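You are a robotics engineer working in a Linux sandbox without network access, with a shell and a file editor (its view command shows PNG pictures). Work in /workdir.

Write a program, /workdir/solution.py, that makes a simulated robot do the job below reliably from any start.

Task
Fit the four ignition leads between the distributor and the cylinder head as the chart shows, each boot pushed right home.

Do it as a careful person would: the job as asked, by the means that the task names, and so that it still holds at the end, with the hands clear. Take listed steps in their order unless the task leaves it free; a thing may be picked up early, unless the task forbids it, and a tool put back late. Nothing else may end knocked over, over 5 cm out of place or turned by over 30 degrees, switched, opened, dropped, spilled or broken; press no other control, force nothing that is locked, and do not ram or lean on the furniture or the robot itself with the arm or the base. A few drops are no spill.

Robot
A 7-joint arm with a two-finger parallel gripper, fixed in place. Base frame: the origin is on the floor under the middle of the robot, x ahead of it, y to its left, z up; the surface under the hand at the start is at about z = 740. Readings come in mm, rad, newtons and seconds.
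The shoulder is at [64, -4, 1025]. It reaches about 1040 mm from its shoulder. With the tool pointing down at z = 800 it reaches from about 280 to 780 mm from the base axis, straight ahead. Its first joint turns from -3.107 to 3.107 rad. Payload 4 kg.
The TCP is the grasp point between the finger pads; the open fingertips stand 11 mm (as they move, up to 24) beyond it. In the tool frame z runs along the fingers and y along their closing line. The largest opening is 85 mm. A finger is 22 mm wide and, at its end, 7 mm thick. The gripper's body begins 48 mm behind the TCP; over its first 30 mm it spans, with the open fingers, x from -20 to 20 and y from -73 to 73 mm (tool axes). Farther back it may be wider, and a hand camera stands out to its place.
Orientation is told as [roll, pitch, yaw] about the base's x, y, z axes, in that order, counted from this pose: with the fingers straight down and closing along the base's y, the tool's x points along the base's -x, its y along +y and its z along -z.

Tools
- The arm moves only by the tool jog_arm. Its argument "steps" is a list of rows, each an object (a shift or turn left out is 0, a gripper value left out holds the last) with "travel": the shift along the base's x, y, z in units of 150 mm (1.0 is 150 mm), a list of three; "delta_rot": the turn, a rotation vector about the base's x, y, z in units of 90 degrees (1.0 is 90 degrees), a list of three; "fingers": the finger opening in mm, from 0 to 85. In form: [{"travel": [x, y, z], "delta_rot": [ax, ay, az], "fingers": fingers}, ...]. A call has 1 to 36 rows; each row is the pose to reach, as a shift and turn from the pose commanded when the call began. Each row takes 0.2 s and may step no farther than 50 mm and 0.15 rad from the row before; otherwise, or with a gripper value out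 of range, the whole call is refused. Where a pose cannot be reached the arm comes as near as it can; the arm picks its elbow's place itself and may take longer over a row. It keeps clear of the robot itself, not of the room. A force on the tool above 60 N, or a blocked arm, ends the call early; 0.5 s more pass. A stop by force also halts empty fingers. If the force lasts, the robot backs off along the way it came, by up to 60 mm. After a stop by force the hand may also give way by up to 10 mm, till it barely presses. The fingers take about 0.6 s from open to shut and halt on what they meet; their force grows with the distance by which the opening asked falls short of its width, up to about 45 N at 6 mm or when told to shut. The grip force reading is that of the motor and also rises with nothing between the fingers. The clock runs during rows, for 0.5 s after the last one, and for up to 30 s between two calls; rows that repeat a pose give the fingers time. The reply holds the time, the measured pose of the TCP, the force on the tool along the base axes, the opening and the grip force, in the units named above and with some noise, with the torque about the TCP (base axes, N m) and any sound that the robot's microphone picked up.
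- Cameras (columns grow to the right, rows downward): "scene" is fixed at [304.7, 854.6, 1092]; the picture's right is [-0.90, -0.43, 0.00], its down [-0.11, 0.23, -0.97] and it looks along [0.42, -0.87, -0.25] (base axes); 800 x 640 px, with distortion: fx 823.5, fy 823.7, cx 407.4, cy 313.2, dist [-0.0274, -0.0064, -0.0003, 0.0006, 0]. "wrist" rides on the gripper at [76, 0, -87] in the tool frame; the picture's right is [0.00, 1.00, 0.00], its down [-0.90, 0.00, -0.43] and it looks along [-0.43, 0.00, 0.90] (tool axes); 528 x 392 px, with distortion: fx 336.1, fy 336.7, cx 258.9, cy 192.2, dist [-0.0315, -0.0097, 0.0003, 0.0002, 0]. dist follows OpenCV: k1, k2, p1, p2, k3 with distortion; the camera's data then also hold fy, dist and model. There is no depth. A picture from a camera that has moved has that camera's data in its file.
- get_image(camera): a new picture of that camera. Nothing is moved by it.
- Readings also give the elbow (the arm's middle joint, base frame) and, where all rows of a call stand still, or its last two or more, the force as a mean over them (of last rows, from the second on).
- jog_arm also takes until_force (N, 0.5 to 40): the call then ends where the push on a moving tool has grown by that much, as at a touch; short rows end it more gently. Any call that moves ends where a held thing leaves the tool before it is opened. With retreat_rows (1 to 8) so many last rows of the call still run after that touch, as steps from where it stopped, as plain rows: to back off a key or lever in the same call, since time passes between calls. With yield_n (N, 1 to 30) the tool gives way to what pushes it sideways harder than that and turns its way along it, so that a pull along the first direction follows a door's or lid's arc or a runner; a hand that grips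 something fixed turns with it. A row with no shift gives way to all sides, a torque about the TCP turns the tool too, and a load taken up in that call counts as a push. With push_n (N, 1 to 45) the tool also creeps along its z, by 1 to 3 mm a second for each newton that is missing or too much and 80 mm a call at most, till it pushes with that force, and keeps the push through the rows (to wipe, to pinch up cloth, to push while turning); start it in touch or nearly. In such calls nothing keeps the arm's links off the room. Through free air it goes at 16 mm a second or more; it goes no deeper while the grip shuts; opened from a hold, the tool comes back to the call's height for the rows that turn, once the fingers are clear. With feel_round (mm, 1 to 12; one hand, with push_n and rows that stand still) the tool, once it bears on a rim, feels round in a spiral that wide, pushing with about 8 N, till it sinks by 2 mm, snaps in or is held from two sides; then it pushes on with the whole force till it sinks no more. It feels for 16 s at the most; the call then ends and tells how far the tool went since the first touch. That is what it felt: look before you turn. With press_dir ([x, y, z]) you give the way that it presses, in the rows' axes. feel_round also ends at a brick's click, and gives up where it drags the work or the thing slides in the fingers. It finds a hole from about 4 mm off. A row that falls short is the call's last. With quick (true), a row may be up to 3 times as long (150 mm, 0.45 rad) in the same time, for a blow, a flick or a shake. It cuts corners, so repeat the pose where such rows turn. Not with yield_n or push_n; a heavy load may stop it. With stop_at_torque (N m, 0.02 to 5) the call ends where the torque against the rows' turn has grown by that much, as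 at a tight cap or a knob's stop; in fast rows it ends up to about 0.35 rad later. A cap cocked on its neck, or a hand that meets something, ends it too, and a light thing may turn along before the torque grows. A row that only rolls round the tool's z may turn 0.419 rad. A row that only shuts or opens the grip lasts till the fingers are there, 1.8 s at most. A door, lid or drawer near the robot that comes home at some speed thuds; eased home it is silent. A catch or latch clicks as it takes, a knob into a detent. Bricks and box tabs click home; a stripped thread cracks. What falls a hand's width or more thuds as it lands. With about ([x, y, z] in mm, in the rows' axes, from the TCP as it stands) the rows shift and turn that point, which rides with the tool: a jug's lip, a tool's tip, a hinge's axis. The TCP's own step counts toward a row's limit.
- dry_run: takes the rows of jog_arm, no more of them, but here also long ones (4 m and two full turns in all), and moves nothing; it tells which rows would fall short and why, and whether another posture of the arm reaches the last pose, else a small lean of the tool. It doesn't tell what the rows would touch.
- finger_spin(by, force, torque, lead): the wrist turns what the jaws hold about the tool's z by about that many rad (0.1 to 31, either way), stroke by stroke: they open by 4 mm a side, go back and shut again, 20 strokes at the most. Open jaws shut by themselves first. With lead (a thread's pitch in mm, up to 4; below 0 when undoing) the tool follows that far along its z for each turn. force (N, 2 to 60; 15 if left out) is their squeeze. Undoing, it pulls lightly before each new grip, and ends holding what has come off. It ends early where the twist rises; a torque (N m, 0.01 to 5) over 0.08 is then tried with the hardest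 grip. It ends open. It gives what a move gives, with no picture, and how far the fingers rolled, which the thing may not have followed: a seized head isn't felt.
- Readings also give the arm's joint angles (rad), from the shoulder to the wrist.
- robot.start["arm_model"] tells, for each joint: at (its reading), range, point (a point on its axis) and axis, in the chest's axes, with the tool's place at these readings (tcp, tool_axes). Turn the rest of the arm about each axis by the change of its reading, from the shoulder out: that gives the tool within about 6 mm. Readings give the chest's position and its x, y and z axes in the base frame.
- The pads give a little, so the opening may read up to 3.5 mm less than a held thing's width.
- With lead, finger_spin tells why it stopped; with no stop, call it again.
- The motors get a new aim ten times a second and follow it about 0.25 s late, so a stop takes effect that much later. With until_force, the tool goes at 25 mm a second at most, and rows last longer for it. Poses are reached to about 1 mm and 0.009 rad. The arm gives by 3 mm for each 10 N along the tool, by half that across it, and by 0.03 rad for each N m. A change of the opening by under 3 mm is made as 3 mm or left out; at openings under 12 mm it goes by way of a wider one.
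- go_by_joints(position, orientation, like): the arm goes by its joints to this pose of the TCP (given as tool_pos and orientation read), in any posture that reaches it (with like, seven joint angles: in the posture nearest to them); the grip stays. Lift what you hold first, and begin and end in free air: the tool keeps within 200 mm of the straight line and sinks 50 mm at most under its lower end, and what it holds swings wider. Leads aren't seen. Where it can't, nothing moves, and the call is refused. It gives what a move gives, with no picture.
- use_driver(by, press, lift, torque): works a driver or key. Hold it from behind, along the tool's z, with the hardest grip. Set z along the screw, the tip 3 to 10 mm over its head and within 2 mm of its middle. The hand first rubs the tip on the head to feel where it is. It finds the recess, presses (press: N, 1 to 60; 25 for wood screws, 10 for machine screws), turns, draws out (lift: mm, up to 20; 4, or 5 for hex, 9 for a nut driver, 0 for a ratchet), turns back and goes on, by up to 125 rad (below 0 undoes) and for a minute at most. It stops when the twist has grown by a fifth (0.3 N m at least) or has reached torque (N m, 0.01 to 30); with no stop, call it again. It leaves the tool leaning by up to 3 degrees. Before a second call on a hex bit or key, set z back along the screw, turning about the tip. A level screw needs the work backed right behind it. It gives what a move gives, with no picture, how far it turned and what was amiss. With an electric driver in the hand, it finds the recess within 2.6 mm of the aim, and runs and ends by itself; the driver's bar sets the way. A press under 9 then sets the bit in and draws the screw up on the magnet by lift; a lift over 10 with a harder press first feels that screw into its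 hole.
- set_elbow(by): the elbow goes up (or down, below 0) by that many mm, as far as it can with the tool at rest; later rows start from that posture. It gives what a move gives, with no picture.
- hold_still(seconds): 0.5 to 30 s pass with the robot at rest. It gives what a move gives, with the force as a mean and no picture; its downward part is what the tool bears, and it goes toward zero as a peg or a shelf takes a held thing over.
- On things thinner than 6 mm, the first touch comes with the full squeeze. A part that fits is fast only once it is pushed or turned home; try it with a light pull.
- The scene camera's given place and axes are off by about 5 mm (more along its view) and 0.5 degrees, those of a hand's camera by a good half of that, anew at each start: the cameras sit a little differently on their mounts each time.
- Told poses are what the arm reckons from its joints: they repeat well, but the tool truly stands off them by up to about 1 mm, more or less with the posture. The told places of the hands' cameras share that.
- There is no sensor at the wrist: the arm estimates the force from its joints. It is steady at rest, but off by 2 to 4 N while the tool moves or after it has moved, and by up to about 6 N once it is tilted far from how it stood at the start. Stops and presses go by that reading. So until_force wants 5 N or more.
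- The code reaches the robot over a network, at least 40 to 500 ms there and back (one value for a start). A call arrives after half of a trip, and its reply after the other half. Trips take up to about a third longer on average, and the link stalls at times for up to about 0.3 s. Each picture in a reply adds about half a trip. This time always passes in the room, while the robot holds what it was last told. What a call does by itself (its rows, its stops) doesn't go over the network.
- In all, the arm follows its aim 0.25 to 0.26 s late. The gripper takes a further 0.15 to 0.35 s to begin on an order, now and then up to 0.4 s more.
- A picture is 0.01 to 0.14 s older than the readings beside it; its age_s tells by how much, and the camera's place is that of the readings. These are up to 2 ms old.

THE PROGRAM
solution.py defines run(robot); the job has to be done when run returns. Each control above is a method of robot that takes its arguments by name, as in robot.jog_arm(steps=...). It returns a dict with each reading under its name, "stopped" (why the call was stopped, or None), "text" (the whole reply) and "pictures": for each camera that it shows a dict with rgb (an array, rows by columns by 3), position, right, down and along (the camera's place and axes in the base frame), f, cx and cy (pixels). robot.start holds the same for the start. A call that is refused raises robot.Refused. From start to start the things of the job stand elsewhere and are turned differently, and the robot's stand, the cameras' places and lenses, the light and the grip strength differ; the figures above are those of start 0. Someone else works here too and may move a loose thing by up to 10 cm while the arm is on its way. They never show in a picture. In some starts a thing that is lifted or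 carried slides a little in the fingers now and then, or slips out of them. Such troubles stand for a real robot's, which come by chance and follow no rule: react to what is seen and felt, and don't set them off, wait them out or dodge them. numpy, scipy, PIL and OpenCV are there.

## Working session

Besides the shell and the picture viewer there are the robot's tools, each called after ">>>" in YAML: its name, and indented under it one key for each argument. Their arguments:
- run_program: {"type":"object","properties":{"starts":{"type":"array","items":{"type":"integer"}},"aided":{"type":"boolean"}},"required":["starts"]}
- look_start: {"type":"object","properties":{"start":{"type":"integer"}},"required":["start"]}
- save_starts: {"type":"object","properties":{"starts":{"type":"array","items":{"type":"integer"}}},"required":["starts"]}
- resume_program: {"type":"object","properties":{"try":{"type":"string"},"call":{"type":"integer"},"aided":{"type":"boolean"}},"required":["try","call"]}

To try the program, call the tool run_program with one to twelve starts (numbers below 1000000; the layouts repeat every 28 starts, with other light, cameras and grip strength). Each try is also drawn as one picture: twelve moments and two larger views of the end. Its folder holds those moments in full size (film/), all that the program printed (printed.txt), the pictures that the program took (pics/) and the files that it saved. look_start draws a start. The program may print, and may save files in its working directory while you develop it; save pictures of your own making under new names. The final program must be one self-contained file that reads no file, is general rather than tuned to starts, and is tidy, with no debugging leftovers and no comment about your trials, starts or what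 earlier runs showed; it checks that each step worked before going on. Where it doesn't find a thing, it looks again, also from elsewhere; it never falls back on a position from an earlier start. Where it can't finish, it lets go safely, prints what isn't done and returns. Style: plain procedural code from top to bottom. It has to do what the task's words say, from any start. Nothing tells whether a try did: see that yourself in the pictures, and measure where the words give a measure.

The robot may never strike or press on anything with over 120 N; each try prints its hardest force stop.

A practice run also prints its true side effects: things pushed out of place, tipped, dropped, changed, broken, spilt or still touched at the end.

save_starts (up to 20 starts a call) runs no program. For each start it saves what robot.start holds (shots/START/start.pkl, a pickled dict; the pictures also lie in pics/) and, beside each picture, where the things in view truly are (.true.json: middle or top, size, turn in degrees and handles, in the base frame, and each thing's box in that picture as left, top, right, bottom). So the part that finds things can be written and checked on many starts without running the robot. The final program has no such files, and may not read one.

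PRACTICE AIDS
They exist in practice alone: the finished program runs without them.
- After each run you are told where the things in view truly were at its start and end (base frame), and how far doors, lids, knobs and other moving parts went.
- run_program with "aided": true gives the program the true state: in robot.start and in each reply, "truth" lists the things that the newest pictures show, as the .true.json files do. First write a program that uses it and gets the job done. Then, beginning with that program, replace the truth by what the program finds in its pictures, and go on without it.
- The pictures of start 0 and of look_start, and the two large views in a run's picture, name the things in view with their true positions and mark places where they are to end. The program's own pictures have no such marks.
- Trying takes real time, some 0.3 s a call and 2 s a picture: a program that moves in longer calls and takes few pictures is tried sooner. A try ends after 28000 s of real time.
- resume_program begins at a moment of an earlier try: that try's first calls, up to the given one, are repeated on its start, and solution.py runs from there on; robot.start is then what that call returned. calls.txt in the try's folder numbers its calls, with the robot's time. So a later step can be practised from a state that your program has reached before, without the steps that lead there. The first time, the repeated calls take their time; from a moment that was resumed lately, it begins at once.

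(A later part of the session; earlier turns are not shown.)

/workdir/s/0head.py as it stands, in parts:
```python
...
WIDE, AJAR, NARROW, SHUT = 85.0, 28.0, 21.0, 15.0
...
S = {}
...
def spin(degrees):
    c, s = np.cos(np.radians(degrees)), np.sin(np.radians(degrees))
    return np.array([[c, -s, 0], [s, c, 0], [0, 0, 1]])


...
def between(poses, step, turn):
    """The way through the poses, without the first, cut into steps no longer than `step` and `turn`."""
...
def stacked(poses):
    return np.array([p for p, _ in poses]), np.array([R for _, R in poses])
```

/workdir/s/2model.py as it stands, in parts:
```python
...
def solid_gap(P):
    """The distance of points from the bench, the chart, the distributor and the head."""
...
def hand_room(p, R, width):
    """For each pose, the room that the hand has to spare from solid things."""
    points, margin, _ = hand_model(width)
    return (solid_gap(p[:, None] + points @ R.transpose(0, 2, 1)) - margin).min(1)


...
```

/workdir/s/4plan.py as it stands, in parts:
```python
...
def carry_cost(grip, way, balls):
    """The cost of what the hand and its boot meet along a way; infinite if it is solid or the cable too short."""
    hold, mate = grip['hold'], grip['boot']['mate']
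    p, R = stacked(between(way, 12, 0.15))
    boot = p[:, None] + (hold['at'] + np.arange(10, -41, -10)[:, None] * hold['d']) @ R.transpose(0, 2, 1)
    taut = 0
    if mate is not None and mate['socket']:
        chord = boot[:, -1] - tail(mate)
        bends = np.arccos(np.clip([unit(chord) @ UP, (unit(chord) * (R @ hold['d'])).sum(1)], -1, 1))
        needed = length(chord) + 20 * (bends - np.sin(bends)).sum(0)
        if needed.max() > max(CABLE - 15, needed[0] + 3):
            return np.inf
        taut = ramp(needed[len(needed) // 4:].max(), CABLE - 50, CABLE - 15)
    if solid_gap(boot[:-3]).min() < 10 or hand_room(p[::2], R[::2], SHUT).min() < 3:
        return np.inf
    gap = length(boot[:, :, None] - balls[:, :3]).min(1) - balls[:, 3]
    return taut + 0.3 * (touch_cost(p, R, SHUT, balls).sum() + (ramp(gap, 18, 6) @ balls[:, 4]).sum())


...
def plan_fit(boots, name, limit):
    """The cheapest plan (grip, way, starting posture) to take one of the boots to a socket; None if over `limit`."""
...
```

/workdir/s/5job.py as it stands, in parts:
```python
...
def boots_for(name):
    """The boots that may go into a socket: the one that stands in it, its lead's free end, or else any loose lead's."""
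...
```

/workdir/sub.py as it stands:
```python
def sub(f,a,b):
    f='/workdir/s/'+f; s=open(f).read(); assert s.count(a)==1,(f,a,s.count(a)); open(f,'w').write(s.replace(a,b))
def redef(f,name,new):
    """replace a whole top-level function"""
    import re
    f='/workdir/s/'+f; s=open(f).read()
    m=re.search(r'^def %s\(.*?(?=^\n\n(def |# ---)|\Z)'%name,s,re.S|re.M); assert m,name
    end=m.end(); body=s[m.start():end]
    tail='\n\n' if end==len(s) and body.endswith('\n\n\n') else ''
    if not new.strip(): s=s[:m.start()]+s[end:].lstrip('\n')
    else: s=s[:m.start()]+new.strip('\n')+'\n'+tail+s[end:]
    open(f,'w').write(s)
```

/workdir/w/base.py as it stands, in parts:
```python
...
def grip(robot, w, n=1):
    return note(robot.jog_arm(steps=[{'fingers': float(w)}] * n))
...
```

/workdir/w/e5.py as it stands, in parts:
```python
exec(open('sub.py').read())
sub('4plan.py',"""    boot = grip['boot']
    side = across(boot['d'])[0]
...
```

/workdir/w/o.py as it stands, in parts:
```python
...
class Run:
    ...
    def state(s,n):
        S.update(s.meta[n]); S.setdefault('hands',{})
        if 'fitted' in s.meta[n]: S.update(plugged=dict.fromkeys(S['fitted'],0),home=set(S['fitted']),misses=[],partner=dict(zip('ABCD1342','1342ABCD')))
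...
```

```bash
cd /workdir && cp -r s s_bak5 && grep -v -E "^ *[0-9]+ +[0-9.]+ +(push|match|[0-9] )" runs/028_start216/log.txt | cut -c1-220 | sed -n 1,400p | grep -n -E "=====|plan|jog:|press|seated|measure|hand" | sed -n 50,200p
```

```text
89:434  872.9 plan 3 519 28 ('kind (35, False, 11.0) w 28 grip 0.00 static 1.21 carry 0.00 strain 0.68 about 7 swing 48.0 lean 270', array([758.74, -90.85, 753.48]), array([ 0.25,  1.21,  1.33,  1.01, -1.3 ,  1.45, -0.9 ]))
91:440  888.7 measure [82, 83] q 0.72 [-0.22 -0.03  0.38] [-0.01 -0.01  0.01] 0.87 [758.52 -90.88 753.86] [ 0.11 -0.55 -0.83] ERR [0.04 1.29 0.6 ] tilt 34/35 yaw 12/-118.0
92:440  888.7 plan 3 534 26 ('kind (35, False, 11.0) w 28 grip 0.00 static 1.23 carry 0.00 strain 0.65 about 8 swing 49.0 lean 270', array([758.52, -90.88, 753.86]), array([ 0.26,  1.22,  1.36,  1.03, -1.31,  1.45, -0.92]))
96:450  904.4 hand 85 [-0.01 -0.17 -0.01] [ 0. -0. -0.] 15.7 ERR [-0.11  1.33  0.6 ] tilt 34/35 yaw 12/-118.0
97:454  919.0 hand 86 [0.22 0.14 0.13] [ 0. -0. -0.] 15.7 ERR [0.17 0.12 0.53] tilt 0/1 yaw 137/-105.0
98:468  936.5    jog: None snap [ 0.7  0.4 22.5]
99:474  945.8 press 3 home [3.  0.3 2.4]
101:481  957.6 seated 3 home -0.25
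104:504  995.4 ===== C 0
105:504  995.4 plan C 76 0 None
106:504  995.4 shift plan 248 (((90, False, 5.8), 0.9166666666666666, np.float64(0.3), np.float64(1.1013242671658894), np.float64(0.07897469576581752), 240, -1), array([526.17, 222.1 , 747.59]), array([ 0.05,  0.83, -0.68,  
111:543 1098.2 ===== C 1
112:543 1098.2 plan C 179 19 ('kind (35, False, 5.8) w 28 grip 0.40 static 5.76 carry 0.01 strain 0.89 about 178 swing [ 527. -120.  740.] lean 150', array([804.28, 296.94, 746.74]), array([ 0.86,  1.16,  0.37,  0.96,  0.67,
115:553 1126.3 measure [104, 105] q 0.73 [-0.12 -0.2   1.63] [ 0.   -0.01  0.05] 0.54 [804.17 296.74 748.37] [ 0.88 -0.47 -0.03] ERR [-0.29  0.87  0.8 ] tilt 88/89 yaw 62/61.0
116:553 1126.3 plan C 166 30 ('kind (35, False, 5.8) w 28 grip 0.42 static 5.79 carry 0.01 strain 1.16 about 178 swing [ 525. -122.  740.] lean 150', array([804.17, 296.74, 748.37]), array([ 0.9 ,  1.18,  0.43,  0.99,  0.68,
120:563 1145.2 hand 107 [-0.06 -0.06 -0.04] [ 0.  0. -0.] 15.9 ERR [-0.2   1.09  0.52] tilt 87/89 yaw 62/61.0
121:569 1206.0 hand 108 [ 0.44 -0.01  0.27] [ 0.01 -0.   -0.01] 15.9 ERR [-0.13  0.34  0.6 ] tilt 0/3 yaw 4/-164.0
122:582 1222.0    jog: None snap [-3.5 -1.  26.1]
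123:588 1231.3 press C home [3.  0.5 2.2]
125:595 1243.5 seated C home 0.0
128:612 1271.2 ===== 4 0
129:612 1271.2 plan 4 669 251 None
132:634 1312.8 ===== 4 1
133:634 1312.8 plan 4 624 251 None
136:656 1356.0 ===== 4 2
137:656 1356.0 plan 4 654 251 None
140:678 1399.1 ===== C 3
141:678 1399.1 plan C 2892 1 ('kind (75, True, 11.0) w 28 grip 0.50 static 2.00 carry 0.00 strain 0.15 about -45 swing [582. -33. 740.] lean 225', array([566.85,  82.72, 796.92]), array([-0.8 ,  1.27, -0.6 ,  1.31,  2.56, -1
143:687 1424.2 measure [136, 137] q 0.67 [ 0.91 -0.31 -1.77] [0.01 0.02 0.  ] 0.40 [567.77  82.41 795.15] [ 0.01  0.02 -1.  ] ERR [ 0.66  0.1  -0.86] tilt 1/0 yaw 161/-163.0
146:710 1467.2 ===== 4 4
147:710 1467.2 plan 4 673 9 ('kind (35, False, 5.8) w 28 grip 0.40 static 1.00 carry 0.16 strain 0.36 about -1 swing 22.0 lean 270', array([677.59, -36.61, 767.22]), array([ 0.25,  0.87,  0.84,  1.35, -0.87,  1.15, -0.78]))
149:718 1488.1 measure [145, 146] q 0.80 [-0.49  1.06 -0.8 ] [-0.02  0.02 -0.02] 0.94 [677.1  -35.56 766.41] [ 0.16 -0.45 -0.88] ERR [0.06 0.34 0.82] tilt 29/29 yaw 19/179.0
150:718 1488.1 plan 4 641 251 None
153:740 1528.8 ===== 4 5
154:740 1528.8 plan 4 599 251 None
157:762 1569.6 ===== 4 6
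158:762 1569.6 plan 4 616 251 None
161:784 1612.6 ===== C 7
162:784 1612.6 plan C 2577 1 ('kind (65, False, 11.0) w 28 grip 2.10 static 3.60 carry 0.00 strain 0.15 about -45 swing [582. -33. 740.] lean 225', array([566.85,  82.72, 796.92]), array([-0.78,  1.15, -0.6 ,  1.37, -0.51,  
165:795 1646.1 measure [168, 169] q 0.67 [ 0.66 -0.45 -1.77] [0.01 0.01 0.  ] 0.39 [567.51  82.27 795.15] [ 0.01  0.01 -1.  ] ERR [ 0.38  0.17 -0.85] tilt 1/0 yaw 128/-163.0
170:832 1708.3 ===== 4 0
171:832 1708.3 plan 4 673 251 None
174:854 1748.4 ===== 4 1
175:854 1748.4 plan 4 625 251 None
178:876 1790.0 ===== 4 2
179:876 1790.0 plan 4 663 251 None
182:898 1833.5 ===== C 3
183:898 1833.5 plan C 2898 1 ('kind (75, True, 11.0) w 28 grip 0.50 static 2.00 carry 0.00 strain 0.15 about -45 swing [583. -33. 740.] lean 225', array([566.85,  82.72, 796.92]), array([-0.8 ,  1.27, -0.6 ,  1.31,  2.56, -1
185:907 1858.3 measure [203, 204] q 0.67 [ 0.81  0.07 -1.74] [0.01 0.03 0.  ] 0.40 [567.66  82.79 795.18] [ 0.01  0.03 -1.  ] ERR [ 0.54  0.43 -0.82] tilt 2/0 yaw 161/-163.0
186:907 1858.3 plan C 3712 3 ('kind (75, True, 11.0) w 28 grip 0.50 static 2.01 carry 0.00 strain 0.15 about -46 swing [586. -33. 740.] lean 225', array([567.66,  82.79, 795.18]), array([-0.77,  1.29, -0.55,  1.27,  2.52, -1
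190:917 1873.1 hand 206 [-0.39  0.01 -0.35] [ 0.01 -0.    0.03] 15.1 ERR [ 0.49 -0.03 -0.51] tilt 1/0 yaw 101/-163.0
191:920 1877.4    jog: None pop [-3.3  1.7 -0.3]
192:925 1905.9 hand 207 [-0.56  0.75 -0.5 ] [ 0.01 -0.18 -0.01] 15.1 ERR [ 0.29  0.02 -0.76] tilt 0/0 yaw 77/152.0
193:961 1972.6    jog: stopped in row 2: the arm was blocked (hand on something outside); the commanded pose is now the measured one None [-4.3 -3.6  4.7]
194:962 1973.8 press C stuck [-1.3  0.2 -2.5]
195:970 1984.3    jog: None snap [-2.8 -0.7 22.8]
196:976 1993.5 press C home [2.1 2.  0.2]
197:983 2005.5 seated C home -1.5
200:1000 2033.5 ===== 4 0
201:1000 2033.5 plan 4 229 33 ('kind (55, False, 5.8) w 21 grip 1.50 static 2.79 carry 1.26 strain 0.05 about 0 swing 21.0 lean 255', array([665.82, -20.48, 754.86]), array([-0.43,  0.79, -0.  ,  1.59, -0.91,  0.86, -0.62]))
204:1010 2060.2 measure [214, 215] q 0.70 [ 0.47 -0.45 -0.46] [0.02 0.01 0.  ] 0.53 [666.29 -20.93 754.4 ] [ 0.2  -0.4  -0.89] ERR [0.66 0.26 0.03] tilt 27/26 yaw 27/-163.0
205:1010 2060.2 plan 4 256 5 ('kind (55, False, 5.8) w 21 grip 1.50 static 2.73 carry 0.26 strain 0.05 about -2 swing 21.0 lean 255', array([666.29, -20.93, 754.4 ]), array([-0.43,  0.81,  0.01,  1.55, -0.88,  0.9 , -0.61]))
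211:1045 2117.5 ===== 4 1
212:1045 2117.5 plan 4 232 41 ('kind (45, False, 5.8) w 28 grip 1.94 static 4.41 carry 1.91 strain 0.08 about 38 swing 21.0 lean 255', array([665.99, -20.31, 754.35]), array([ 0.23,  0.76,  0.65,  2.25, -2.31,  0.89,  0.01])
215:1055 2141.8 measure [225, 226] q 0.63 [ 0.23 -0.27  0.04] [-0.01  0.01 -0.01] 0.76 [666.22 -20.58 754.38] [ 0.2 -0.4 -0.9] ERR [0.66 0.58 0.04] tilt 26/26 yaw 26/-163.0
216:1055 2141.8 plan 4 220 10 ('kind (45, False, 5.8) w 28 grip 1.96 static 4.45 carry 0.56 strain 0.08 about 39 swing 21.0 lean 255', array([666.22, -20.58, 754.38]), array([ 0.24,  0.76,  0.66,  2.25, -2.3 ,  0.88, -0.02])
220:1065 2156.0 hand 228 [-0.01  0.38 -0.01] [ 0.  0. -0.] 14.8 ERR [-0.1   0.38  0.3 ] tilt 26/26 yaw 26/-164.0
221:1069 2168.5 hand 229 [0.02 0.01 0.01] [ 0.  0. -0.] 14.8 ERR [-0.41  0.43  0.65] tilt 0/0 yaw 154/-126.0
222:1083 2185.8    jog: None snap [-3.5  0.9 22.2]
223:1091 2197.5 press 4 home [2.3 0.6 1.4]
224:1098 2208.6 seated 4 home -0.75
227:1116 2236.9 ===== C 0
228:1116 2236.9 plan C 2326 12 ('kind (45, False, 11.0) w 28 grip 0.03 static 0.08 carry 0.00 strain 0.69 about -5 swing 0.0 lean 165', array([566.85,  82.72, 796.92]), array([-0.17,  0.7 , -0.94,  2.39,  2.  ,  1.09,  0.67]
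230:1125 2262.5 measure [236, 237] q 0.67 [ 0.2  -1.28 -2.19] [-0.02 -0.01  0.  ] 0.44 [567.05  81.45 796.73] [-0.02 -0.01 -1.  ] ERR [ 0.29 -0.48  0.73] tilt 1/1 yaw 106/151.0
233:1147 2300.3 ===== C 1
234:1147 2300.3 plan C 2032 3 ('kind (55, False, 5.8) w 28 grip 2.22 static 2.25 carry 0.06 strain 0.07 about -0 swing 0.0 lean 150', array([566.85,  82.72, 796.92]), array([ 0.58,  0.7 , -0.3 ,  2.22,  1.67,  1.11,  0.31]))
236:1155 2323.4 measure [245, 246] q 0.58 [-0.88  0.03 -3.75] [-0.05  0.    0.  ] 0.31 [565.97  82.76 797.17] [-0.05  0.   -1.  ] ERR [-0.44  0.73  1.16] tilt 3/1 yaw 87/151.0
239:1177 2359.9 ===== C 2
240:1177 2359.9 plan C 1826 6 ('kind (35, False, 5.8) w 28 grip 4.06 static 4.07 carry 0.00 strain 0.06 about 15 swing 0.0 lean 165', array([566.85,  82.72, 796.92]), array([ 0.38,  0.49, -0.27,  2.08,  1.24,  0.71,  0.98]))
242:1186 2384.1 measure [254, 255] q 0.67 [ 0.65 -1.07 -2.42] [-0.02 -0.01  0.  ] 0.45 [567.5   81.66 796.5 ] [-0.02 -0.01 -1.  ] ERR [ 0.74 -0.25  0.49] tilt 1/1 yaw 111/151.0
243:1186 2384.1 plan C 2371 19 ('kind (75, True, 5.8) w 28 grip 2.40 static 4.26 carry 0.00 strain 0.14 about -16 swing -0.0 lean 225', array([567.5 ,  81.66, 796.5 ]), array([-1.04,  1.14, -0.62,  1.95,  2.05, -0.82, -0.38]
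248:1199 2409.4 hand 257 [-0.98 -0.04 -0.83] [ 0.01  0.13 -0.01] 15.9 ERR [ 0.19 -0.7   0.59] tilt 2/1 yaw 120/151.0
249:1205 2417.7    jog: stopped in row 2: the arm was blocked; the commanded pose is now the measured one None [-0.2 -0.1 -1.3]
250:1206 2419.0    jog: stopped in row 2: the force on the tool changed by as much as was asked; the commanded pose now lies on the row's line, as far along as the tool got None [-1.3 -0.2 -3. ]
254:1238 2473.7 ===== C 3
255:1238 2473.7 plan C 1870 3 ('kind (75, True, 5.8) w 28 grip 3.90 static 3.90 carry 0.59 strain 0.10 about -0 swing 0.0 lean 150', array([566.85,  82.72, 798.92]), array([ 1.33,  1.07,  0.53,  2.24, -1.49, -0.86, -0.14]))
258:1249 2503.8 measure [266, 267] q 0.67 [ 0.32  0.1  -2.26] [-0.    0.04  0.  ] 0.48 [567.17  82.83 796.67] [-0.    0.04 -1.  ] ERR [ 0.21  1.27 -0.35] tilt 2/2 yaw 5/153.0
259:1249 2503.8 plan C 2464 2 ('kind (35, False, 5.8) w 28 grip 5.19 static 5.19 carry 0.00 strain 0.06 about 10 swing 0.0 lean 165', array([567.17,  82.83, 796.67]), array([ 0.19,  0.48, -0.44,  2.14,  1.37,  0.68,  0.96]))
265:1262 2530.9 hand 269 [-0.1   1.48 -0.07] [ 0. -0. -0.] 15.9 ERR [0.21 1.15 0.28] tilt 2/2 yaw 6/153.0
266:1284 2567.5 press C stuck [5.7 0.7 2.2]
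268:1291 2580.2 seated C stuck 0.25
273:1329 2642.9 ===== 4 0
274:1329 2642.9 plan 4 1066 4 ('kind (35, False, 11.0) w 28 grip 0.00 static 1.07 carry 0.06 strain 0.31 about -0 swing 0.0 lean 270', array([723.81,   8.5 , 802.76]), array([-0.2 ,  1.19,  0.54,  0.56, -1.04,  1.74, -1.12])
277:1340 2675.5 measure [283, 284] q 0.67 [-0.14  0.01 -0.22] [0.02 0.01 0.  ] 0.33 [723.67   8.51 802.54] [ 0.02  0.01 -1.  ] ERR [-0.54  0.41  0.54] tilt 1/1 yaw 114/-126.0
278:1340 2675.5 plan 4 1372 9 ('kind (35, False, 11.0) w 28 grip 0.00 static 1.24 carry 0.06 strain 0.31 about 6 swing 0.0 lean 270', array([723.67,   8.51, 802.54]), array([-0.16,  1.1 ,  0.55,  0.8 , -1.06,  1.62, -1.07]))
282:1350 2690.2 hand 286 [0.11 0.   0.06] [ 0.01  0.   -0.01] 15.7 ERR [-0.22  0.31  0.36] tilt 1/1 yaw 87/-126.0
283:1369 2723.1    jog: stopped in row 2: the arm was blocked; the commanded pose is now the measured one None [-6.2 -0.2  2.6]
284:1370 2724.3 press 4 stuck [-2.6 -0.2  0.2]
285:1377 2735.5 seated 4 stuck -0.25
288:1394 2762.8 ===== C 0
289:1394 2762.8 plan C 2383 11 ('kind (45, False, 11.0) w 28 grip 0.04 static 0.08 carry 0.00 strain 0.69 about -5 swing 0.0 lean 165', array([566.85,  82.72, 796.92]), array([-0.17,  0.7 , -0.94,  2.39,  2.  ,  1.09,  0.67]
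291:1403 2789.3 measure [293, 294] q 0.67 [ 0.34 -1.04 -2.5 ] [-0. -0.  0.] 0.47 [567.2   81.68 796.42] [-0. -0. -1.] ERR [ 0.26 -0.29  0.42] tilt 0/0 yaw 117/154.0
292:1403 2789.3 plan C 2885 5 ('kind (45, False, 11.0) w 28 grip 0.02 static 0.05 carry 0.00 strain 0.46 about -2 swing -0.0 lean 165', array([567.2 ,  81.68, 796.42]), array([-0.13,  0.71, -0.94,  2.36,  1.93,  1.12,  0.67]
297:1415 2808.9 hand 296 [0.05 0.17 0.03] [ 0.  0. -0.] 15.7 ERR [0.56 0.26 0.35] tilt 1/0 yaw 143/154.0
298:1436 2844.2 press C stuck [4.7 1.2 1.7]
300:1443 2856.8 seated C stuck -0.75
303:1460 2884.8 ===== 4 0
304:1460 2884.8 plan 4 1031 4 ('kind (35, False, 11.0) w 28 grip 0.00 static 1.07 carry 0.06 strain 0.31 about -0 swing 0.0 lean 270', array([723.81,   8.5 , 802.76]), array([-0.2 ,  1.19,  0.54,  0.56, -1.04,  1.74, -1.12])
307:1471 2915.9 measure [303, 304] q 0.67 [-0.13  0.14 -0.2 ] [0.03 0.01 0.  ] 0.33 [723.68   8.64 802.56] [ 0.03  0.01 -1.  ] ERR [0.31 0.52 0.56] tilt 2/2 yaw 107/-123.0
308:1471 2915.9 plan 4 1321 4 ('kind (25, False, 11.0) w 28 grip 0.10 static 0.99 carry 0.06 strain 0.12 about -8 swing -0.0 lean 270', array([723.68,   8.64, 802.56]), array([-0.07,  1.21,  0.88,  0.52, -1.2 ,  1.8 , -1.02]
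312:1481 2930.9 hand 306 [0.9  0.01 0.55] [ 0.  0. -0.] 15.9 ERR [0.33 0.47 0.59] tilt 2/2 yaw 90/-123.0
313:1502 2968.1    jog: stopped in row 2: the arm was blocked; the commanded pose is now the measured one None [-4.4  1.2  1.8]
314:1503 2969.3 press 4 stuck [ 0.1  1.1 -0.2]
315:1510 2980.7 seated 4 stuck 0.25
318:1527 3008.4 ===== C 0
319:1527 3008.4 plan C 2394 11 ('kind (45, False, 11.0) w 28 grip 0.04 static 0.08 carry 0.00 strain 0.69 about -5 swing 0.0 lean 165', array([566.85,  82.72, 796.92]), array([-0.17,  0.7 , -0.94,  2.39,  2.  ,  1.09,  0.67]
321:1536 3036.1 measure [313, 314] q 0.67 [ 0.41 -0.96 -2.17] [0.01 0.01 0.  ] 0.45 [567.27  81.77 796.76] [ 0.01  0.01 -1.  ] ERR [ 0.17 -0.3   0.76] tilt 1/1 yaw 126/151.0
324:1558 3073.9 ===== C 1
325:1558 3073.9 plan C 2051 4 ('kind (55, False, 5.8) w 28 grip 2.24 static 2.28 carry 0.07 strain 0.07 about -0 swing 0.0 lean 150', array([566.85,  82.72, 796.92]), array([ 0.58,  0.7 , -0.3 ,  2.22,  1.67,  1.11,  0.31]))
327:1566 3099.6 measure [322, 323] q 0.58 [-0.67 -0.13 -1.89] [-0.03  0.01  0.  ] 0.36 [566.18  82.59 797.03] [-0.03  0.01 -1.  ] ERR [-0.47  0.5   1.02] tilt 2/1 yaw 76/151.0
330:1588 3135.8 ===== C 2
331:1588 3135.8 plan C 1818 7 ('kind (35, False, 5.8) w 28 grip 4.17 static 4.18 carry 0.01 strain 0.06 about 15 swing 0.0 lean 165', array([566.85,  82.72, 796.92]), array([ 0.38,  0.49, -0.27,  2.08,  1.24,  0.71,  0.98]))
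333:1597 3162.1 measure [331, 332] q 0.67 [ 0.14 -1.27 -2.36] [-0.02 -0.01  0.  ] 0.42 [566.99  81.46 796.56] [-0.02 -0.01 -1.  ] ERR [ 0.22 -0.46  0.56] tilt 1/1 yaw 110/151.0
334:1597 3162.1 plan C 2382 11 ('kind (75, True, 5.8) w 28 grip 2.40 static 4.21 carry 0.00 strain 0.14 about -15 swing -0.0 lean 225', array([566.99,  81.46, 796.56]), array([-1.04,  1.13, -0.62,  1.98,  2.  , -0.81, -0.33]
339:1610 3187.1 hand 334 [-0.74 -0.1  -0.64] [ 0.    0.12 -0.01] 15.9 ERR [-0.08 -0.53  0.18] tilt 1/0 yaw 107/151.0
340:1616 3195.6    jog: stopped in row 2: the arm was blocked; the commanded pose is now the measured one None [-0.6  1.3 -1. ]
341:1617 3196.9    jog: stopped in row 2: the force on the tool changed by as much as was asked; the commanded pose now lies on the row's line, as far along as the tool got None [-2.2 -0.1  0.7]
345:1649 3252.3 ===== C 3
346:1649 3252.3 plan C 1862 3 ('kind (35, False, 4.5) w 28 grip 5.16 static 5.16 carry 0.00 strain 0.06 about 15 swing 0.0 lean 165', array([566.85,  82.72, 798.92]), array([ 0.38,  0.49, -0.28,  2.08,  1.24,  0.72,  0.98]))
348:1659 3278.5 measure [343, 344] q 0.67 [ 0.34 -1.17  0.06] [0.02 0.03 0.  ] 0.41 [567.19  81.56 796.98] [ 0.02  0.03 -1.  ] ERR [-0.02  0.12 -0.03] tilt 2/2 yaw 154/155.0
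349:1659 3278.5 plan C 2411 10 ('kind (45, False, 5.8) w 28 grip 3.48 static 5.45 carry 0.00 strain 0.05 about -19 swing -0.0 lean 225', array([567.19,  81.56, 796.98]), array([-0.41,  0.67,  0.05,  1.94, -1.15,  0.97, -0.67
353:1670 3300.2 hand 346 [0.05 0.16 0.03] [ 0. -0. -0.] 15.9 ERR [-0.03  0.28  0.24] tilt 3/2 yaw 162/155.0
354:1692 3338.3 press C stuck [3.1 1.4 1.4]
356:1699 3350.3 seated C stuck -0.5
359:1717 3378.2 ===== 4 0
360:1717 3378.2 plan 4 1040 4 ('kind (35, False, 11.0) w 28 grip 0.00 static 1.07 carry 0.06 strain 0.31 about -0 swing 0.0 lean 270', array([723.81,   8.5 , 802.76]), array([-0.2 ,  1.19,  0.54,  0.56, -1.04,  1.74, -1.12])
363:1728 3410.1 measure [353, 354] q 0.67 [-0.04  0.2  -0.36] [ 0.03 -0.    0.  ] 0.35 [723.78   8.7  802.4 ] [ 0.03 -0.   -1.  ] ERR [0.34 0.77 0.39] tilt 2/2 yaw 82/-123.0
364:1728 3410.1 plan 4 1365 9 ('kind (35, False, 11.0) w 28 grip 0.00 static 1.02 carry 0.06 strain 0.31 about -2 swing -0.0 lean 270', array([723.78,   8.7 , 802.4 ]), array([-0.19,  1.18,  0.54,  0.59, -1.04,  1.73, -1.06]
368:1738 3424.9 hand 356 [ 0.46 -0.    0.27] [ 0.01  0.   -0.01] 15.7 ERR [0.52 0.77 0.53] tilt 1/2 yaw 81/-123.0
369:1764 3468.0 press 4 stuck [3.5 0.9 2.2]
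371:1771 3479.4 seated 4 stuck -0.25
```

```bash
cd /workdir && cat w/sm.py w/lg.sh w/reg.py w/cmp.py | head -120; cat w/o.py | head -60
```

```text
import sys,glob,re,numpy as np
def nums(s): return [float(x) for x in re.findall(r'-?\d+\.?\d*(?:e-?\d+)?',s)]
for d in sorted(glob.glob('/workdir/runs/%s*'%sys.argv[1]),key=lambda d:int(d.split('start')[1])):
    out=[]
    try: L=open(d+'/log.txt').read().splitlines()
    except FileNotFoundError: continue
    for l in L:
        m=re.match(r' *(\d+) +([\d.]+) +(.*)',l)
        if not m: continue
        c,t,s=m.groups()
        if s.startswith('====='): out.append('| %s@%s'%(s.split()[1],c))
        elif s.startswith('plan '):
            k=re.search(r"kind \((\d+), (\w)\w+, ([\d.]+)\).*static ([\d.]+) carry ([\d.]+) strain ([\d.]+)",s)
            if out and out[-1].startswith('k'): out.pop()
            out.append('k%s%s/%.0f=%.0f'%(k[1],'f'*(k[2]=='T'),float(k[3]),float(k[4])+float(k[5])+float(k[6])) if k else 'NOPLAN')
        elif s.startswith('shift plan'): out.append('SHIFT'+('-none' if s.endswith('None') else ''))
        elif s.startswith('jog:'):
            if 'None snap' in s: out.append('%.0fN'%nums(s)[-1])
            else: out.append('<%s@%s>'%(s[5:s.index('[')].replace('None','').strip()[:40],c))
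        elif s.startswith('press') and 'home' not in s: out.append(s.split()[2].upper())
        elif s.startswith('routes') and min(nums(s))>0: out.append('route%.0f@%s'%(min(nums(s)),c))
        elif s.startswith('refused'): out.append('refused@'+c)
        elif s.startswith('no view'): out.append('noview')
        elif s.startswith('gbj off') and not s.endswith('None'): out.append('GBJSTOP@'+c)
        elif s.startswith('hand') and np.linalg.norm(nums(s)[1:4])>1.3: out.append('slid%.1f'%np.linalg.norm(nums(s)[1:4]))
        elif s.startswith('short') and np.linalg.norm(nums(s)[:3])>4: out.append('short%.0f@%s'%(np.linalg.norm(nums(s)[:3]),c))
        elif s.startswith('seated') and abs(nums(s.split()[-1])[0])>1.2: out.append('h%.1f'%float(s.split()[-1]))
    pr=open(d+'/printed.txt').read()
    print(d.split('/')[-1],t,'s',pr.count('is fitted'),'fitted',' '.join(out))
#!/bin/bash
# lg.sh run_start : brief log
grep -vE "   push|^ *[0-9]+ +[0-9.]+    [0-9]+ (None|[A-D1-4]) |match|planned in|routes|gbj off|eye drawn" /workdir/runs/$1/log.txt | sed -E "s/, array\(\[[^]]*\]\)\)$//; s/array//; s/  +/ /g" | cut -c1-${2:-200}
# reg.py srcdir runs... : plans at each measured state
import sys,glob,os,re,time,json
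exec(open('/workdir/w/o.py').read().replace('/workdir/s/','/workdir/'+sys.argv[1]+'/'))
def log(*a): pass
for pat in sys.argv[2:]:
  for d in sorted(glob.glob('/workdir/runs/'+pat)):
    r=Run(os.path.basename(d)); ns=None
    for l in open(d+'/log.txt'):
        m=re.match(r' *(\d+) +([\d.]+) +(.*)',l)
        if not m: continue
        s=m[3]
        if s.startswith('survey'): ns=eval(s[s.index('['):s.index(']')+1])
        if s.startswith('=====') and ns[-1]+1<len(r.meta):
            name=s.split()[1]; r.state(ns[-1]+1); S['misses']=[]
            loose = not {name, S['partner'][name]} & set(S['plugged'])
            t=time.process_time(); p=plan_fit(boots_for(name),name,min(6+4*int(s.split()[2]),16) if loose else 14)
            print(os.path.basename(d)[:3],d.split('start')[1],m[1],name,p and re.sub(r'swing \[.*\]','',p['info']).replace('kind','').replace('False','F').replace('True','T'),p and np.round(p['boot']['at']-S['origin'])[:2],flush=True)
import re
key=lambda l:re.sub(r'grip .* about','about',l)
n=0
for a,b in zip(open('/workdir/w/reg_old.txt'),open('/workdir/w/reg_new.txt')):
    if key(a)!=key(b): print('-',a,'+',b,sep=' ',end=''); n+=1
print(n)
import json,sys,glob,os
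exec(compile(''.join(open(f).read() for f in sorted(glob.glob('/workdir/s/[0-9]*.py'))),'/workdir/solution.py','exec'))
def log(*a): print(*a)
def load(f):
    f=f[:-4] if f.endswith('.png') else f
    c=json.load(open(f+'.json'))
    for k in ('position','right','down','along','dist'): c[k]=np.array(c[k],float)
    c['rgb']=cv2.imread(f+'.png')[:,:,::-1].astype(np.float32)
    return c
def prep(v,width):
    v=remount(v,S['mount']); v['maps']=classify(v,width); v['ridge']=cable_ridge(v['maps']); return v
class Run:
    def __init__(s,name):
        s.dir=glob.glob('/workdir/runs/'+name)[0]; s.meta=[None]
        with open(s.dir+'/meta.pkl','rb') as f:
            while 1:
                try: s.meta.append(pickle.load(f))
                except EOFError: break
        s.files=sorted(glob.glob(s.dir+'/pics/*_wrist.png'),key=lambda f:int(os.path.basename(f).split('_')[0]))
    def state(s,n):
        S.update(s.meta[n]); S.setdefault('hands',{})
        if 'fitted' in s.meta[n]: S.update(plugged=dict.fromkeys(S['fitted'],0),home=set(S['fitted']),misses=[],partner=dict(zip('ABCD1342','1342ABCD')))
    def view(s,n):
        s.state(n); v=prep(load(s.files[n]),S['reply']['grip_width']); v['n']=n; return v
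def draw(v,boots=(),k=1.2,maps=False):
    im=(v['maps'][...,:3]*255).astype(np.uint8) if maps else v['rgb'].astype(np.uint8)
    im=cv2.resize(im,None,fx=k,fy=k,interpolation=cv2.INTER_CUBIC)
    for i,b in enumerate(boots):
        for u in (project(v,boot_outline(v,b['at'],b['d'])[0])+.5)*k:
            if np.abs(u).max()<5000: cv2.circle(im,tuple(int(a) for a in u),0 if k<2 else 1,(0,255,0),-1)
        if 'cable' in b:
            cv2.polylines(im,[((project(v,b['cable'])+.5)*k).astype(np.int32)],False,[(255,255,0),(255,0,255),(255,255,255),(255,128,0)][i%4],1)
            u=(project(v,b['at'])+.5)*k
            if np.abs(u).max()<5000: cv2.putText(im,str(i),(int(u[0])+8,int(u[1])),0,.5,(0,255,0),1)
    cv2.putText(im,str(v.get('n','')),(4,16),0,.6,(255,255,0),2)
    return im[:,:,::-1]
def grid(ims,cols,out='/workdir/w/a.png'):
    ims=list(ims)
    while len(ims)%cols: ims.append(np.zeros_like(ims[0]))
    cv2.imwrite(out,np.vstack([np.hstack(ims[k:k+cols]) for k in range(0,len(ims),cols)]))
```

```bash
cd /workdir && awk '$1>=1340 && $1<=1372' runs/028_start216/log.txt | cut -c1-150; echo; awk '$1>=917 && $1<=976' runs/028_start216/log.txt | cut -c1-150; awk '$1>=1199 && $1<=1238' runs/028_start216/log.txt | cut -c1-150 | head; sed -n 1198,1208p runs/028_start216/calls.txt | cut -c1-250
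```

```text
1340 2675.5    match 0.64
1340 2675.5    match 0.75
1340 2675.5    match 0.42
1340 2675.5    match 0.68
1340 2675.5    match 0.41
1340 2675.5    match 0.53
1340 2675.5    match 0.35
1340 2675.5    match 0.48
1340 2675.5    match 0.29
1340 2675.5    match 0.46
1340 2675.5    match 0.28
1340 2675.5    match 0.44
1340 2675.5    match 0.26
1340 2675.5    match 0.38
1340 2675.5 measure [283, 284] q 0.67 [-0.14  0.01 -0.22] [0.02 0.01 0.  ] 0.33 [723.67   8.51 802.54] [ 0.02  0.01 -1.  ] ERR [-0.54  0.41  0.54] til
1340 2675.5    match 0.67
1340 2675.5    match 0.76
1340 2675.5 plan 4 1372 9 ('kind (35, False, 11.0) w 28 grip 0.00 static 1.24 carry 0.06 strain 0.31 about 6 swing 0.0 lean 270', array([723.67,   8.5
1345 2684.2 pre 285 [-0.02 -0.17 -0.18] [-0.   -0.01 -0.  ] ERR [-0.53  0.34  0.36] tilt 1/1 yaw 87/-126.0
1345 2684.2    match 0.67
1347 2687.5 at [ 0.15 -0.45  0.39] [-2.6 -0.2  0.2]
1348 2688.9 shut 15.7 40.2 [ 0.25 -0.55  0.59] [-2.3  0.   0.4]
1350 2690.2 hand 286 [0.11 0.   0.06] [ 0.01  0.   -0.01] 15.7 ERR [-0.22  0.31  0.36] tilt 1/1 yaw 87/-126.0
1351 2691.9    push [-0. -0. -3.] [-4.2  0.1  4.3] sh [ 0.17 -0.14 -0.37] 15.1
1352 2693.1    push [-0.84  0.02 -3.  ] [-5.6  0.   8. ] sh [ 0.17 -0.14 -0.47] 15.1
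1353 2694.3    push [-1.54  0.01 -3.  ] [-3.6 -0.2 11.7] sh [ 0.13 -0.18 -0.44] 15.1
1354 2695.5    push [-1.49 -0.04 -3.  ] [-2.4 -0.2 15.2] sh [ 0.1  -0.21 -0.4 ] 15.1
1355 2696.7    push [-1.23 -0.06 -3.  ] [-1.1 -0.4 18.1] sh [ 0.15 -0.17 -0.37] 15.1
1356 2697.9    push [-0.83 -0.11 -3.  ] [ 0.8 -0.5 21.4] sh [ 0.07 -0.21 -0.34] 15.1
1357 2699.1    push [-0.26 -0.15 -3.  ] [-0.7 -0.5 25.1] sh [ 0.11 -0.19 -0.33] 15.1
1358 2700.3    push [-0.27 -0.18 -3.  ] [-2.5 -0.5 29. ] sh [ 0.12 -0.23 -0.3 ] 15.7
1359 2701.5    push [-0.63 -0.19 -3.  ] [-2.5  0.2 32.5] sh [ 0.12 -0.21 -0.45] 15.7
1360 2704.5    push wiggled [-2.6  0.3 32.9] sh [ 0.16 -0.26 -0.52]
1361 2705.7    push [-0.82 -0.05 -3.  ] [-2.4 -0.5 36.3] sh [ 0.19 -0.24 -0.6 ] 15.7
1362 2708.8    push wiggled [-2.7 -0.6 36.4] sh [ 0.19 -0.24 -0.8 ]
1363 2709.9    push [-0.89 -0.13 -3.  ] [-2.5  0.1 39.7] sh [ 0.26  0.01 -1.07] 15.1
1364 2712.9    push wiggled [-2.   0.1 38.4] sh [ 0.2   0.12 -1.37]
1365 2714.2    push [-0.94 -0.04 -3.  ] [-0.1  0.  41.7] sh [ 0.24  0.18 -1.35] 15.1
1366 2717.2    push wiggled [-1.1 -0.4 41.7] sh [ 0.32  0.16 -1.44]
1367 2718.4    push [-0.49 -0.02 -3.  ] [-2.8 -0.6 45.5] sh [ 0.3   0.2  -1.42] 15.1
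1368 2721.4    push wiggled [-2.8 -0.7 45.7] sh [ 0.44  0.26 -1.49]
1369 2723.1    jog: stopped in row 2: the arm was blocked; the commanded pose is now the measured one None [-6.2 -0.2  2.6]
1369 2723.1    push [-0.81 -0.13 -3.  ] [-6.2 -0.2  2.6] sh [ 0.57  0.07 -1.44] 15.1
1370 2724.3 press 4 stuck [-2.6 -0.2  0.2]

917 1873.1 hand 206 [-0.39  0.01 -0.35] [ 0.01 -0.    0.03] 15.1 ERR [ 0.49 -0.03 -0.51] tilt 1/0 yaw 101/-163.0
920 1877.4    jog: None pop [-3.3  1.7 -0.3]
925 1905.9 hand 207 [-0.56  0.75 -0.5 ] [ 0.01 -0.18 -0.01] 15.1 ERR [ 0.29  0.02 -0.76] tilt 0/0 yaw 77/152.0
928 1910.3    push [-0. -0. -3.] [-0.1  0.1  0.7] sh [-0.08 -0.49 15.14] 15.1
929 1911.5    push [-0. -0. -3.] [-0.7  0.5  0.3] sh [-0.19 -0.39 12.23] 15.1
930 1912.7    push [-0. -0. -3.] [-1.6  0.1  2.5] sh [-0.66 -0.35 10.27] 15.1
931 1913.9    push [-0.32  0.02 -3.  ] [-2.2 -0.1  5.7] sh [-1.1  -0.41  8.42] 15.1
932 1915.1    push [-0.6  -0.01 -3.  ] [-2.3 -0.8  8.9] sh [-0.72 -0.3   7.99] 15.1
933 1916.3    push [-0.76 -0.17 -3.  ] [-2.5 -2.1 14. ] sh [-1.02 -0.54  7.49] 15.1
934 1917.5    push [-0.88 -0.5  -3.  ] [-0.3 -2.7 18. ] sh [-1.03 -0.54  7.43] 15.1
935 1918.8    push [-0.5  -0.79 -3.  ] [ 0.3 -1.7 23.1] sh [-1.08 -0.61  7.23] 15.1
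936 1920.0    push [-0.19 -0.74 -3.  ] [-0.4 -2.6 28.9] sh [-1.1  -0.46  6.81] 15.1
937 1921.2    push [-0.18 -0.89 -3.  ] [ 0.7 -1.6 32. ] sh [-1.16 -0.51  6.56] 15.1
938 1924.2    push wiggled [ 0.8 -1.5 32.6] sh [-1.06 -0.67  6.24]
939 1925.4    push [ 0.05 -0.76 -3.  ] [-1.3 -1.5 37.8] sh [-1.12 -0.7   6.21] 15.1
940 1928.4    push wiggled [-1.2 -1.4 38.1] sh [-0.96 -0.8   5.98]
941 1929.6    push [-0.23 -0.68 -3.  ] [-0.5 -0.5 42.7] sh [-0.97 -0.8   5.89] 15.1
942 1932.6    push wiggled [ 0.1 -0.1 41.3] sh [-0.74 -0.8   5.64]
943 1933.8    push [-0.22 -0.44 -3.  ] [-0.3  0.1 45. ] sh [-0.22 -0.25  5.15] 15.1
944 1936.8    push wiggled [ 1.5  1.  43.4] sh [ 0.11 -0.22  3.95]
945 1938.0    push [-0.17 -0.2  -3.  ] [ 3.7  1.6 44.5] sh [1.01 0.16 3.35] 15.9
946 1941.0    push wiggled [ 4.9  1.4 43.1] sh [ 1.14 -0.61  2.31]
947 1942.2    push [ 0.66  0.22 -3.  ] [ 2.7  1.4 44.4] sh [ 1.83 -0.14  1.71] 16.5
948 1945.2    push wiggled [ 4.8  0.5 42.8] sh [ 1.84 -0.69  0.27]
949 1946.5    push [ 0.87  0.39 -3.  ] [ 2.4 -0.9 42.7] sh [ 2.09 -1.   -4.13] 16.5
950 1949.5    push wiggled [ 3.1 -1.1 42.5] sh [ 2.07 -0.96 -4.22]
951 1950.7    push [ 0.91  0.01 -3.  ] [-1.4 -1.8 44.9] sh [ 2.16 -1.01 -4.2 ] 16.5
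952 1953.7    push wiggled [-1.2 -1.6 44.5] sh [ 2.15 -0.98 -4.3 ]
953 1954.8    push [ 0.18 -0.35 -3.  ] [-3.6 -1.6 46.7] sh [ 2.2  -0.91 -4.33] 16.5
954 1957.9    push wiggled [-3.3 -2.2 46.3] sh [ 2.17 -0.89 -4.39]
955 1959.1    push [-0.63 -0.5  -3.  ] [-3.8 -0.5 47.1] sh [ 2.14 -0.83 -4.4 ] 16.5
956 1962.2    push wiggled [-3.6 -0.5 47. ] sh [ 2.26 -0.92 -4.38]
957 1963.4    push [-1.08 -0.35 -3.  ] [-4.6  1.7 48. ] sh [ 2.33 -1.04 -4.19] 16.5
958 1966.6    push wiggled [-3.3  0.4 47.7] sh [ 2.36 -1.02 -4.25]
959 1967.8    push [-1.46  0.17 -3.  ] [-4.6  0.4 48.3] sh [ 2.45 -1.02 -4.28] 16.5
960 1970.8    push wiggled [-4.8  0.5 48.6] sh [ 2.41 -1.01 -4.23]
961 1972.6    jog: stopped in row 2: the arm was blocked (hand on something outside); the commanded pose is now the measured one None [-4.3 -3.6  4.7]
961 1972.6    push [-1.65  0.16 -3.  ] [-1.4 -2.9  2.7] sh [ 2.32 -0.71 -4.41] 15.9
962 1973.8 press C stuck [-1.3  0.2 -2.5]
966 1979.5    push [-0. -0. -3.] [ 0.  -1.8  6.5] sh [ 0.11 -0.69  4.83] 15.1
967 1980.7    push [ 0.   -0.36 -3.  ] [-2.4 -1.7 12.1] sh [ 0.16 -0.6   5.12] 15.1
968 1981.9    push [-0.48 -0.52 -3.  ] [-1.6 -1.4 16.6] sh [ 0.04 -0.68  5.04] 15.1
969 1983.2    push [-0.56 -0.54 -3.  ] [-1.9 -1.8 22.2] sh [ 0.01 -0.7   5.03] 15.1
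970 1984.3    jog: None snap [-2.8 -0.7 22.8]
970 1984.3    push [-0.66 -0.63 -3.  ] [ 0.1  0.  20.8] sh [ 0.13 -0.8   1.95] 15.1
971 1985.5    push last [-2.  -1.4 32.6] 1.5186447063111927
972 1988.5    push final [-2.1 -1.7 34.4] 1.4074578834128033
976 1993.5 press C home [2.1 2.  0.2]
1199 2409.4 hand 257 [-0.98 -0.04 -0.83] [ 0.01  0.13 -0.01] 15.9 ERR [ 0.19 -0.7   0.59] tilt 2/1 yaw 120/151.0
1205 2417.7    jog: stopped in row 2: the arm was blocked; the commanded pose is now the measured one None [-0.2 -0.1 -1.3]
1206 2419.0    jog: stopped in row 2: the force on the tool changed by as much as was asked; the commanded pose now lies on the row's line, as far alo
1208 2420.5    short [-1.15 -1.57 -1.74] [-0.    0.01 -0.01] [-0.96  1.26 -0.65  1.93  1.95 -0.7  -0.26]
1238 2473.7    heights {}
1238 2473.7 survey [259, 260, 261, 262, 263, 264, 265] 3.3s [0.38, 0.32, 0.28, 0.33, 0.25, 0.23, 0.24, 0.23]
1238 2473.7    0 A [28.04 27.96 56.92] [-0. -0. -1.] 1.00 51 0.31 [1] ERR [-0.07  0.65  0.92] tilt 0/1 yaw 90/-38.0
1238 2473.7    1 1 [129.21 101.82  62.76] [-0. -0. -1.] 1.00 51 0.31 [0] ERR [0.1  0.5  0.76] tilt 0/1 yaw 90/-127.0
1238 2473.7    2 D [-27.96  28.04  56.92] [-0. -0. -1.] 1.00 51 0.31 [3] ERR [-0.07  0.72  0.92] tilt 0/1 yaw 90/-6.0
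1238 2473.7    3 2 [129.11  33.82  62.76] [-0. -0. -1.] 1.00 51 0.31 [2] ERR [0.01 0.5  0.76] tilt 0/1 yaw 90/-115.0
1198 2409.4 s hold_still
1199 2409.7 s get_image
1200 2411.2 s jog_arm
1201 2412.3 s jog_arm
1202 2413.6 s jog_arm
1203 2414.8 s jog_arm
1204 2416.0 s jog_arm
1205 2417.7 s jog_arm
1206 2419.0 s jog_arm
1207 2419.3 s get_image
1208 2420.5 s jog_arm
```

```bash
cd /workdir && grep -h "None snap" runs/02[0-8]*/log.txt | sed -E 's/.*\[ *[-0-9.]+ +[-0-9.]+ +([-0-9.]+) *\]/\1/' | sort -n | awk '{a[NR]=$1} END{print NR, a[1], a[int(NR*.1)], a[int(NR/2)], a[int(NR*.9)], a[int(NR*.98)], a[NR]}'; grep -h "pop" runs/0*/log.txt | head -20; grep -h -c "stuck" runs/02[0-4]*/log.txt | sort | uniq -c
```

```text
380 15.8 19.8 24. 29.1 34.4 42.4
 72  125.0    jog: None pop [-0.5  2.  -1.3]
165  221.2    jog: None pop [-1.4  2.4 -3.7]
466  777.8    jog: None pop [ 2.5 -2.  -1.2]
 46 1387.0    jog: None pop [-0.9 -2.  -3.9]
676 1175.2    jog: None pop [-2.2  1.2 -2.6]
920 1877.4    jog: None pop [-3.3  1.7 -0.3]
675 1298.1    jog: None pop [-1.6  0.4 -1.8]
     43 0
      1 4
      1 6
```

```bash
cd /workdir && grep -n -E "survey|=====" runs/028_start216/log.txt | sed -n 16,30p | cut -c1-120; cat > w/t28.py <<'E'
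exec(open('/workdir/w/o.py').read())
r=Run('028_start216')
import collections
for n in map(int,sys.argv[1:]):
    r.state(n); S['misses']=[]
    bs=boots_for('4'); b=bs[0]
    print(n,(b['at']-S['origin'])@spin(S['yaw']),b['d']@spin(S['yaw']), solid_gap(b['at']+np.arange(10,-41,-10)[:,None]*b['d']))
    cc=carry_cost; stats=collections.Counter()
    def carry_cost(grip,way,balls):
        c=cc(grip,way,balls)
        hold=grip['hold']
        p, R = stacked(between(way, 12, 0.15))
        boot = p[:, None] + (hold['at'] + np.arange(10, -41, -10)[:, None] * hold['d']) @ R.transpose(0, 2, 1)
        g=solid_gap(boot[:-3]).min(1); h=hand_room(p[::2], R[::2], SHUT)
        stats[(np.isfinite(c),int(g.min()),int(g.argmin()),min(int(h.min()),3))]+=1
        return c
    plan_fit(bs,'4',14)
    carry_cost=cc
    print(stats.most_common(12))
E
python3 w/t28.py 115 147
```

```text
265:504  995.4 ===== C 0
271:543 1098.2 survey [97, 98, 99, 100, 101, 102, 103] 4.2s [0.39, 0.34, 0.73, 0.32, 0.24, 0.23, 0.25, 0.79]
280:543 1098.2 ===== C 1
312:612 1271.2 survey [110, 111, 112, 113, 114] 2.2s [0.4, 0.32, 0.32, 0.31, 0.31, 0.28, 0.26, 0.83]
321:612 1271.2 ===== 4 0
324:634 1312.8 survey [115, 116, 117, 118, 119, 120, 121] 3.4s [0.39, 0.34, 0.35, 0.32, 0.25, 0.23, 0.24, 0.79]
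333:634 1312.8 ===== 4 1
336:656 1356.0 survey [122, 123, 124, 125, 126, 127, 128] 2.7s [0.35, 0.28, 0.33, 0.31, 0.25, 0.22, 0.25, 0.83]
345:656 1356.0 ===== 4 2
348:678 1399.1 survey [129, 130, 131, 132, 133, 134, 135] 2.9s [0.38, 0.34, 0.35, 0.32, 0.25, 0.23, 0.24, 0.79]
357:678 1399.1 ===== C 3
378:710 1467.2 survey [138, 139, 140, 141, 142, 143, 144] 2.8s [0.29, 0.33, 0.33, 0.31, 0.25, 0.22, 0.24, 0.82]
387:710 1467.2 ===== 4 4
395:740 1528.8 survey [147, 148, 149, 150, 151, 152, 153] 2.2s [0.39, 0.32, 0.36, 0.32, 0.25, 0.23, 0.24, 0.79]
404:740 1528.8 ===== 4 5
115 [  82.39 -146.37   27.07] [ 0.16 -0.46 -0.87] [ 2.36 11.07 10.72  6.85  8.46 10.08]
plan 4 669 251 None
[((np.False_, 8, 0, 3), 1238), ((np.False_, 7, 0, 3), 757), ((np.False_, 9, 0, 3), 226), ((np.False_, 9, 0, 2), 18), ((np.False_, 8, 0, 2), 9), ((np.False_, 9, 0, 1), 3), ((np.False_, 8, 0, -7), 3), ((np.False_, 9, 0, -14), 2), ((np.False_, 8, 0, -6), 1), ((np.False_, 9, 0, -10), 1), ((np.False_, 9, 0, -15), 1)]
147 [  82.42 -146.12   26.41] [ 0.16 -0.45 -0.88] [ 1.64 10.41 10.59  6.74  8.31  9.89]
plan 4 622 251 None
[((np.False_, 8, 0, 3), 1187), ((np.False_, 7, 0, 3), 818), ((np.False_, 9, 0, 3), 228), ((np.False_, 9, 0, 2), 19), ((np.False_, 8, 0, -8), 2), ((np.False_, 9, 0, -14), 1), ((np.False_, 9, 0, 1), 1), ((np.False_, 8, 0, -6), 1), ((np.False_, 9, 0, -10), 1), ((np.False_, 9, 0, -15), 1)]
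```

```bash
cd /workdir && cat > /tmp/e.py <<'E'
exec(open('sub.py').read())
sub('4plan.py',"""    if solid_gap(boot[:-3]).min() < 10 or hand_room(p[::2], R[::2], SHUT).min() < 3:
        return np.inf
""","""    # The boot may begin against a wall, so the room that it needs grows along the way.
    spare = solid_gap(boot).min(1) - np.minimum(5 + np.arange(len(p)), 10)
    if spare[:-3].min() < 0 or hand_room(p[::2], R[::2], SHUT).min() < 3:
        return np.inf
""")
E
python3 /tmp/e.py; python3 w/t28.py 115 147 122 145
```

```text
115 [  82.39 -146.37   27.07] [ 0.16 -0.46 -0.87] [ 2.36 11.07 10.72  6.85  8.46 10.08]
plan 4 669 6 ('kind (35, False, 5.8) w 28 grip 0.40 static 1.03 carry 0.06 strain 0.36 about 1 swing 22.0 lean 270', array([677.07, -35.8 , 767.07]), array([ 0.24,  0.87,  0.83,  1.34, -0.87,  1.16, -0.8 ]))
[((np.True_, 8, 0, 3), 6)]
147 [  82.42 -146.12   26.41] [ 0.16 -0.45 -0.88] [ 1.64 10.41 10.59  6.74  8.31  9.89]
plan 4 622 6 ('kind (35, False, 5.8) w 28 grip 0.40 static 1.03 carry 0.06 strain 0.36 about 1 swing 22.0 lean 270', array([677.1 , -35.56, 766.41]), array([ 0.22,  0.88,  0.81,  1.33, -0.87,  1.17, -0.81]))
[((np.True_, 8, 0, 3), 6)]
122 [  82.58 -146.2    27.61] [ 0.17 -0.46 -0.87] [ 2.9  11.61 10.61  6.92  8.67 10.42]
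plan 4 624 5 ('kind (35, False, 5.8) w 28 grip 0.40 static 1.00 carry 0.06 strain 0.35 about -1 swing 22.0 lean 270', array([677.26, -35.63, 767.61]), array([ 0.22,  0.87,  0.81,  1.33, -0.86,  1.16, -0.79]))
[((np.True_, 8, 0, 3), 5)]
145 [  82.91 -147.18   27.22] [ 0.18 -0.47 -0.86] [ 2.59 11.22 11.44  6.7   8.45 10.24]
plan 4 673 6 ('kind (35, False, 5.8) w 28 grip 0.40 static 1.00 carry 0.06 strain 0.36 about -1 swing 22.0 lean 270', array([677.59, -36.61, 767.22]), array([ 0.25,  0.87,  0.84,  1.35, -0.87,  1.15, -0.78]))
[((np.True_, 9, 0, 3), 6)]
```

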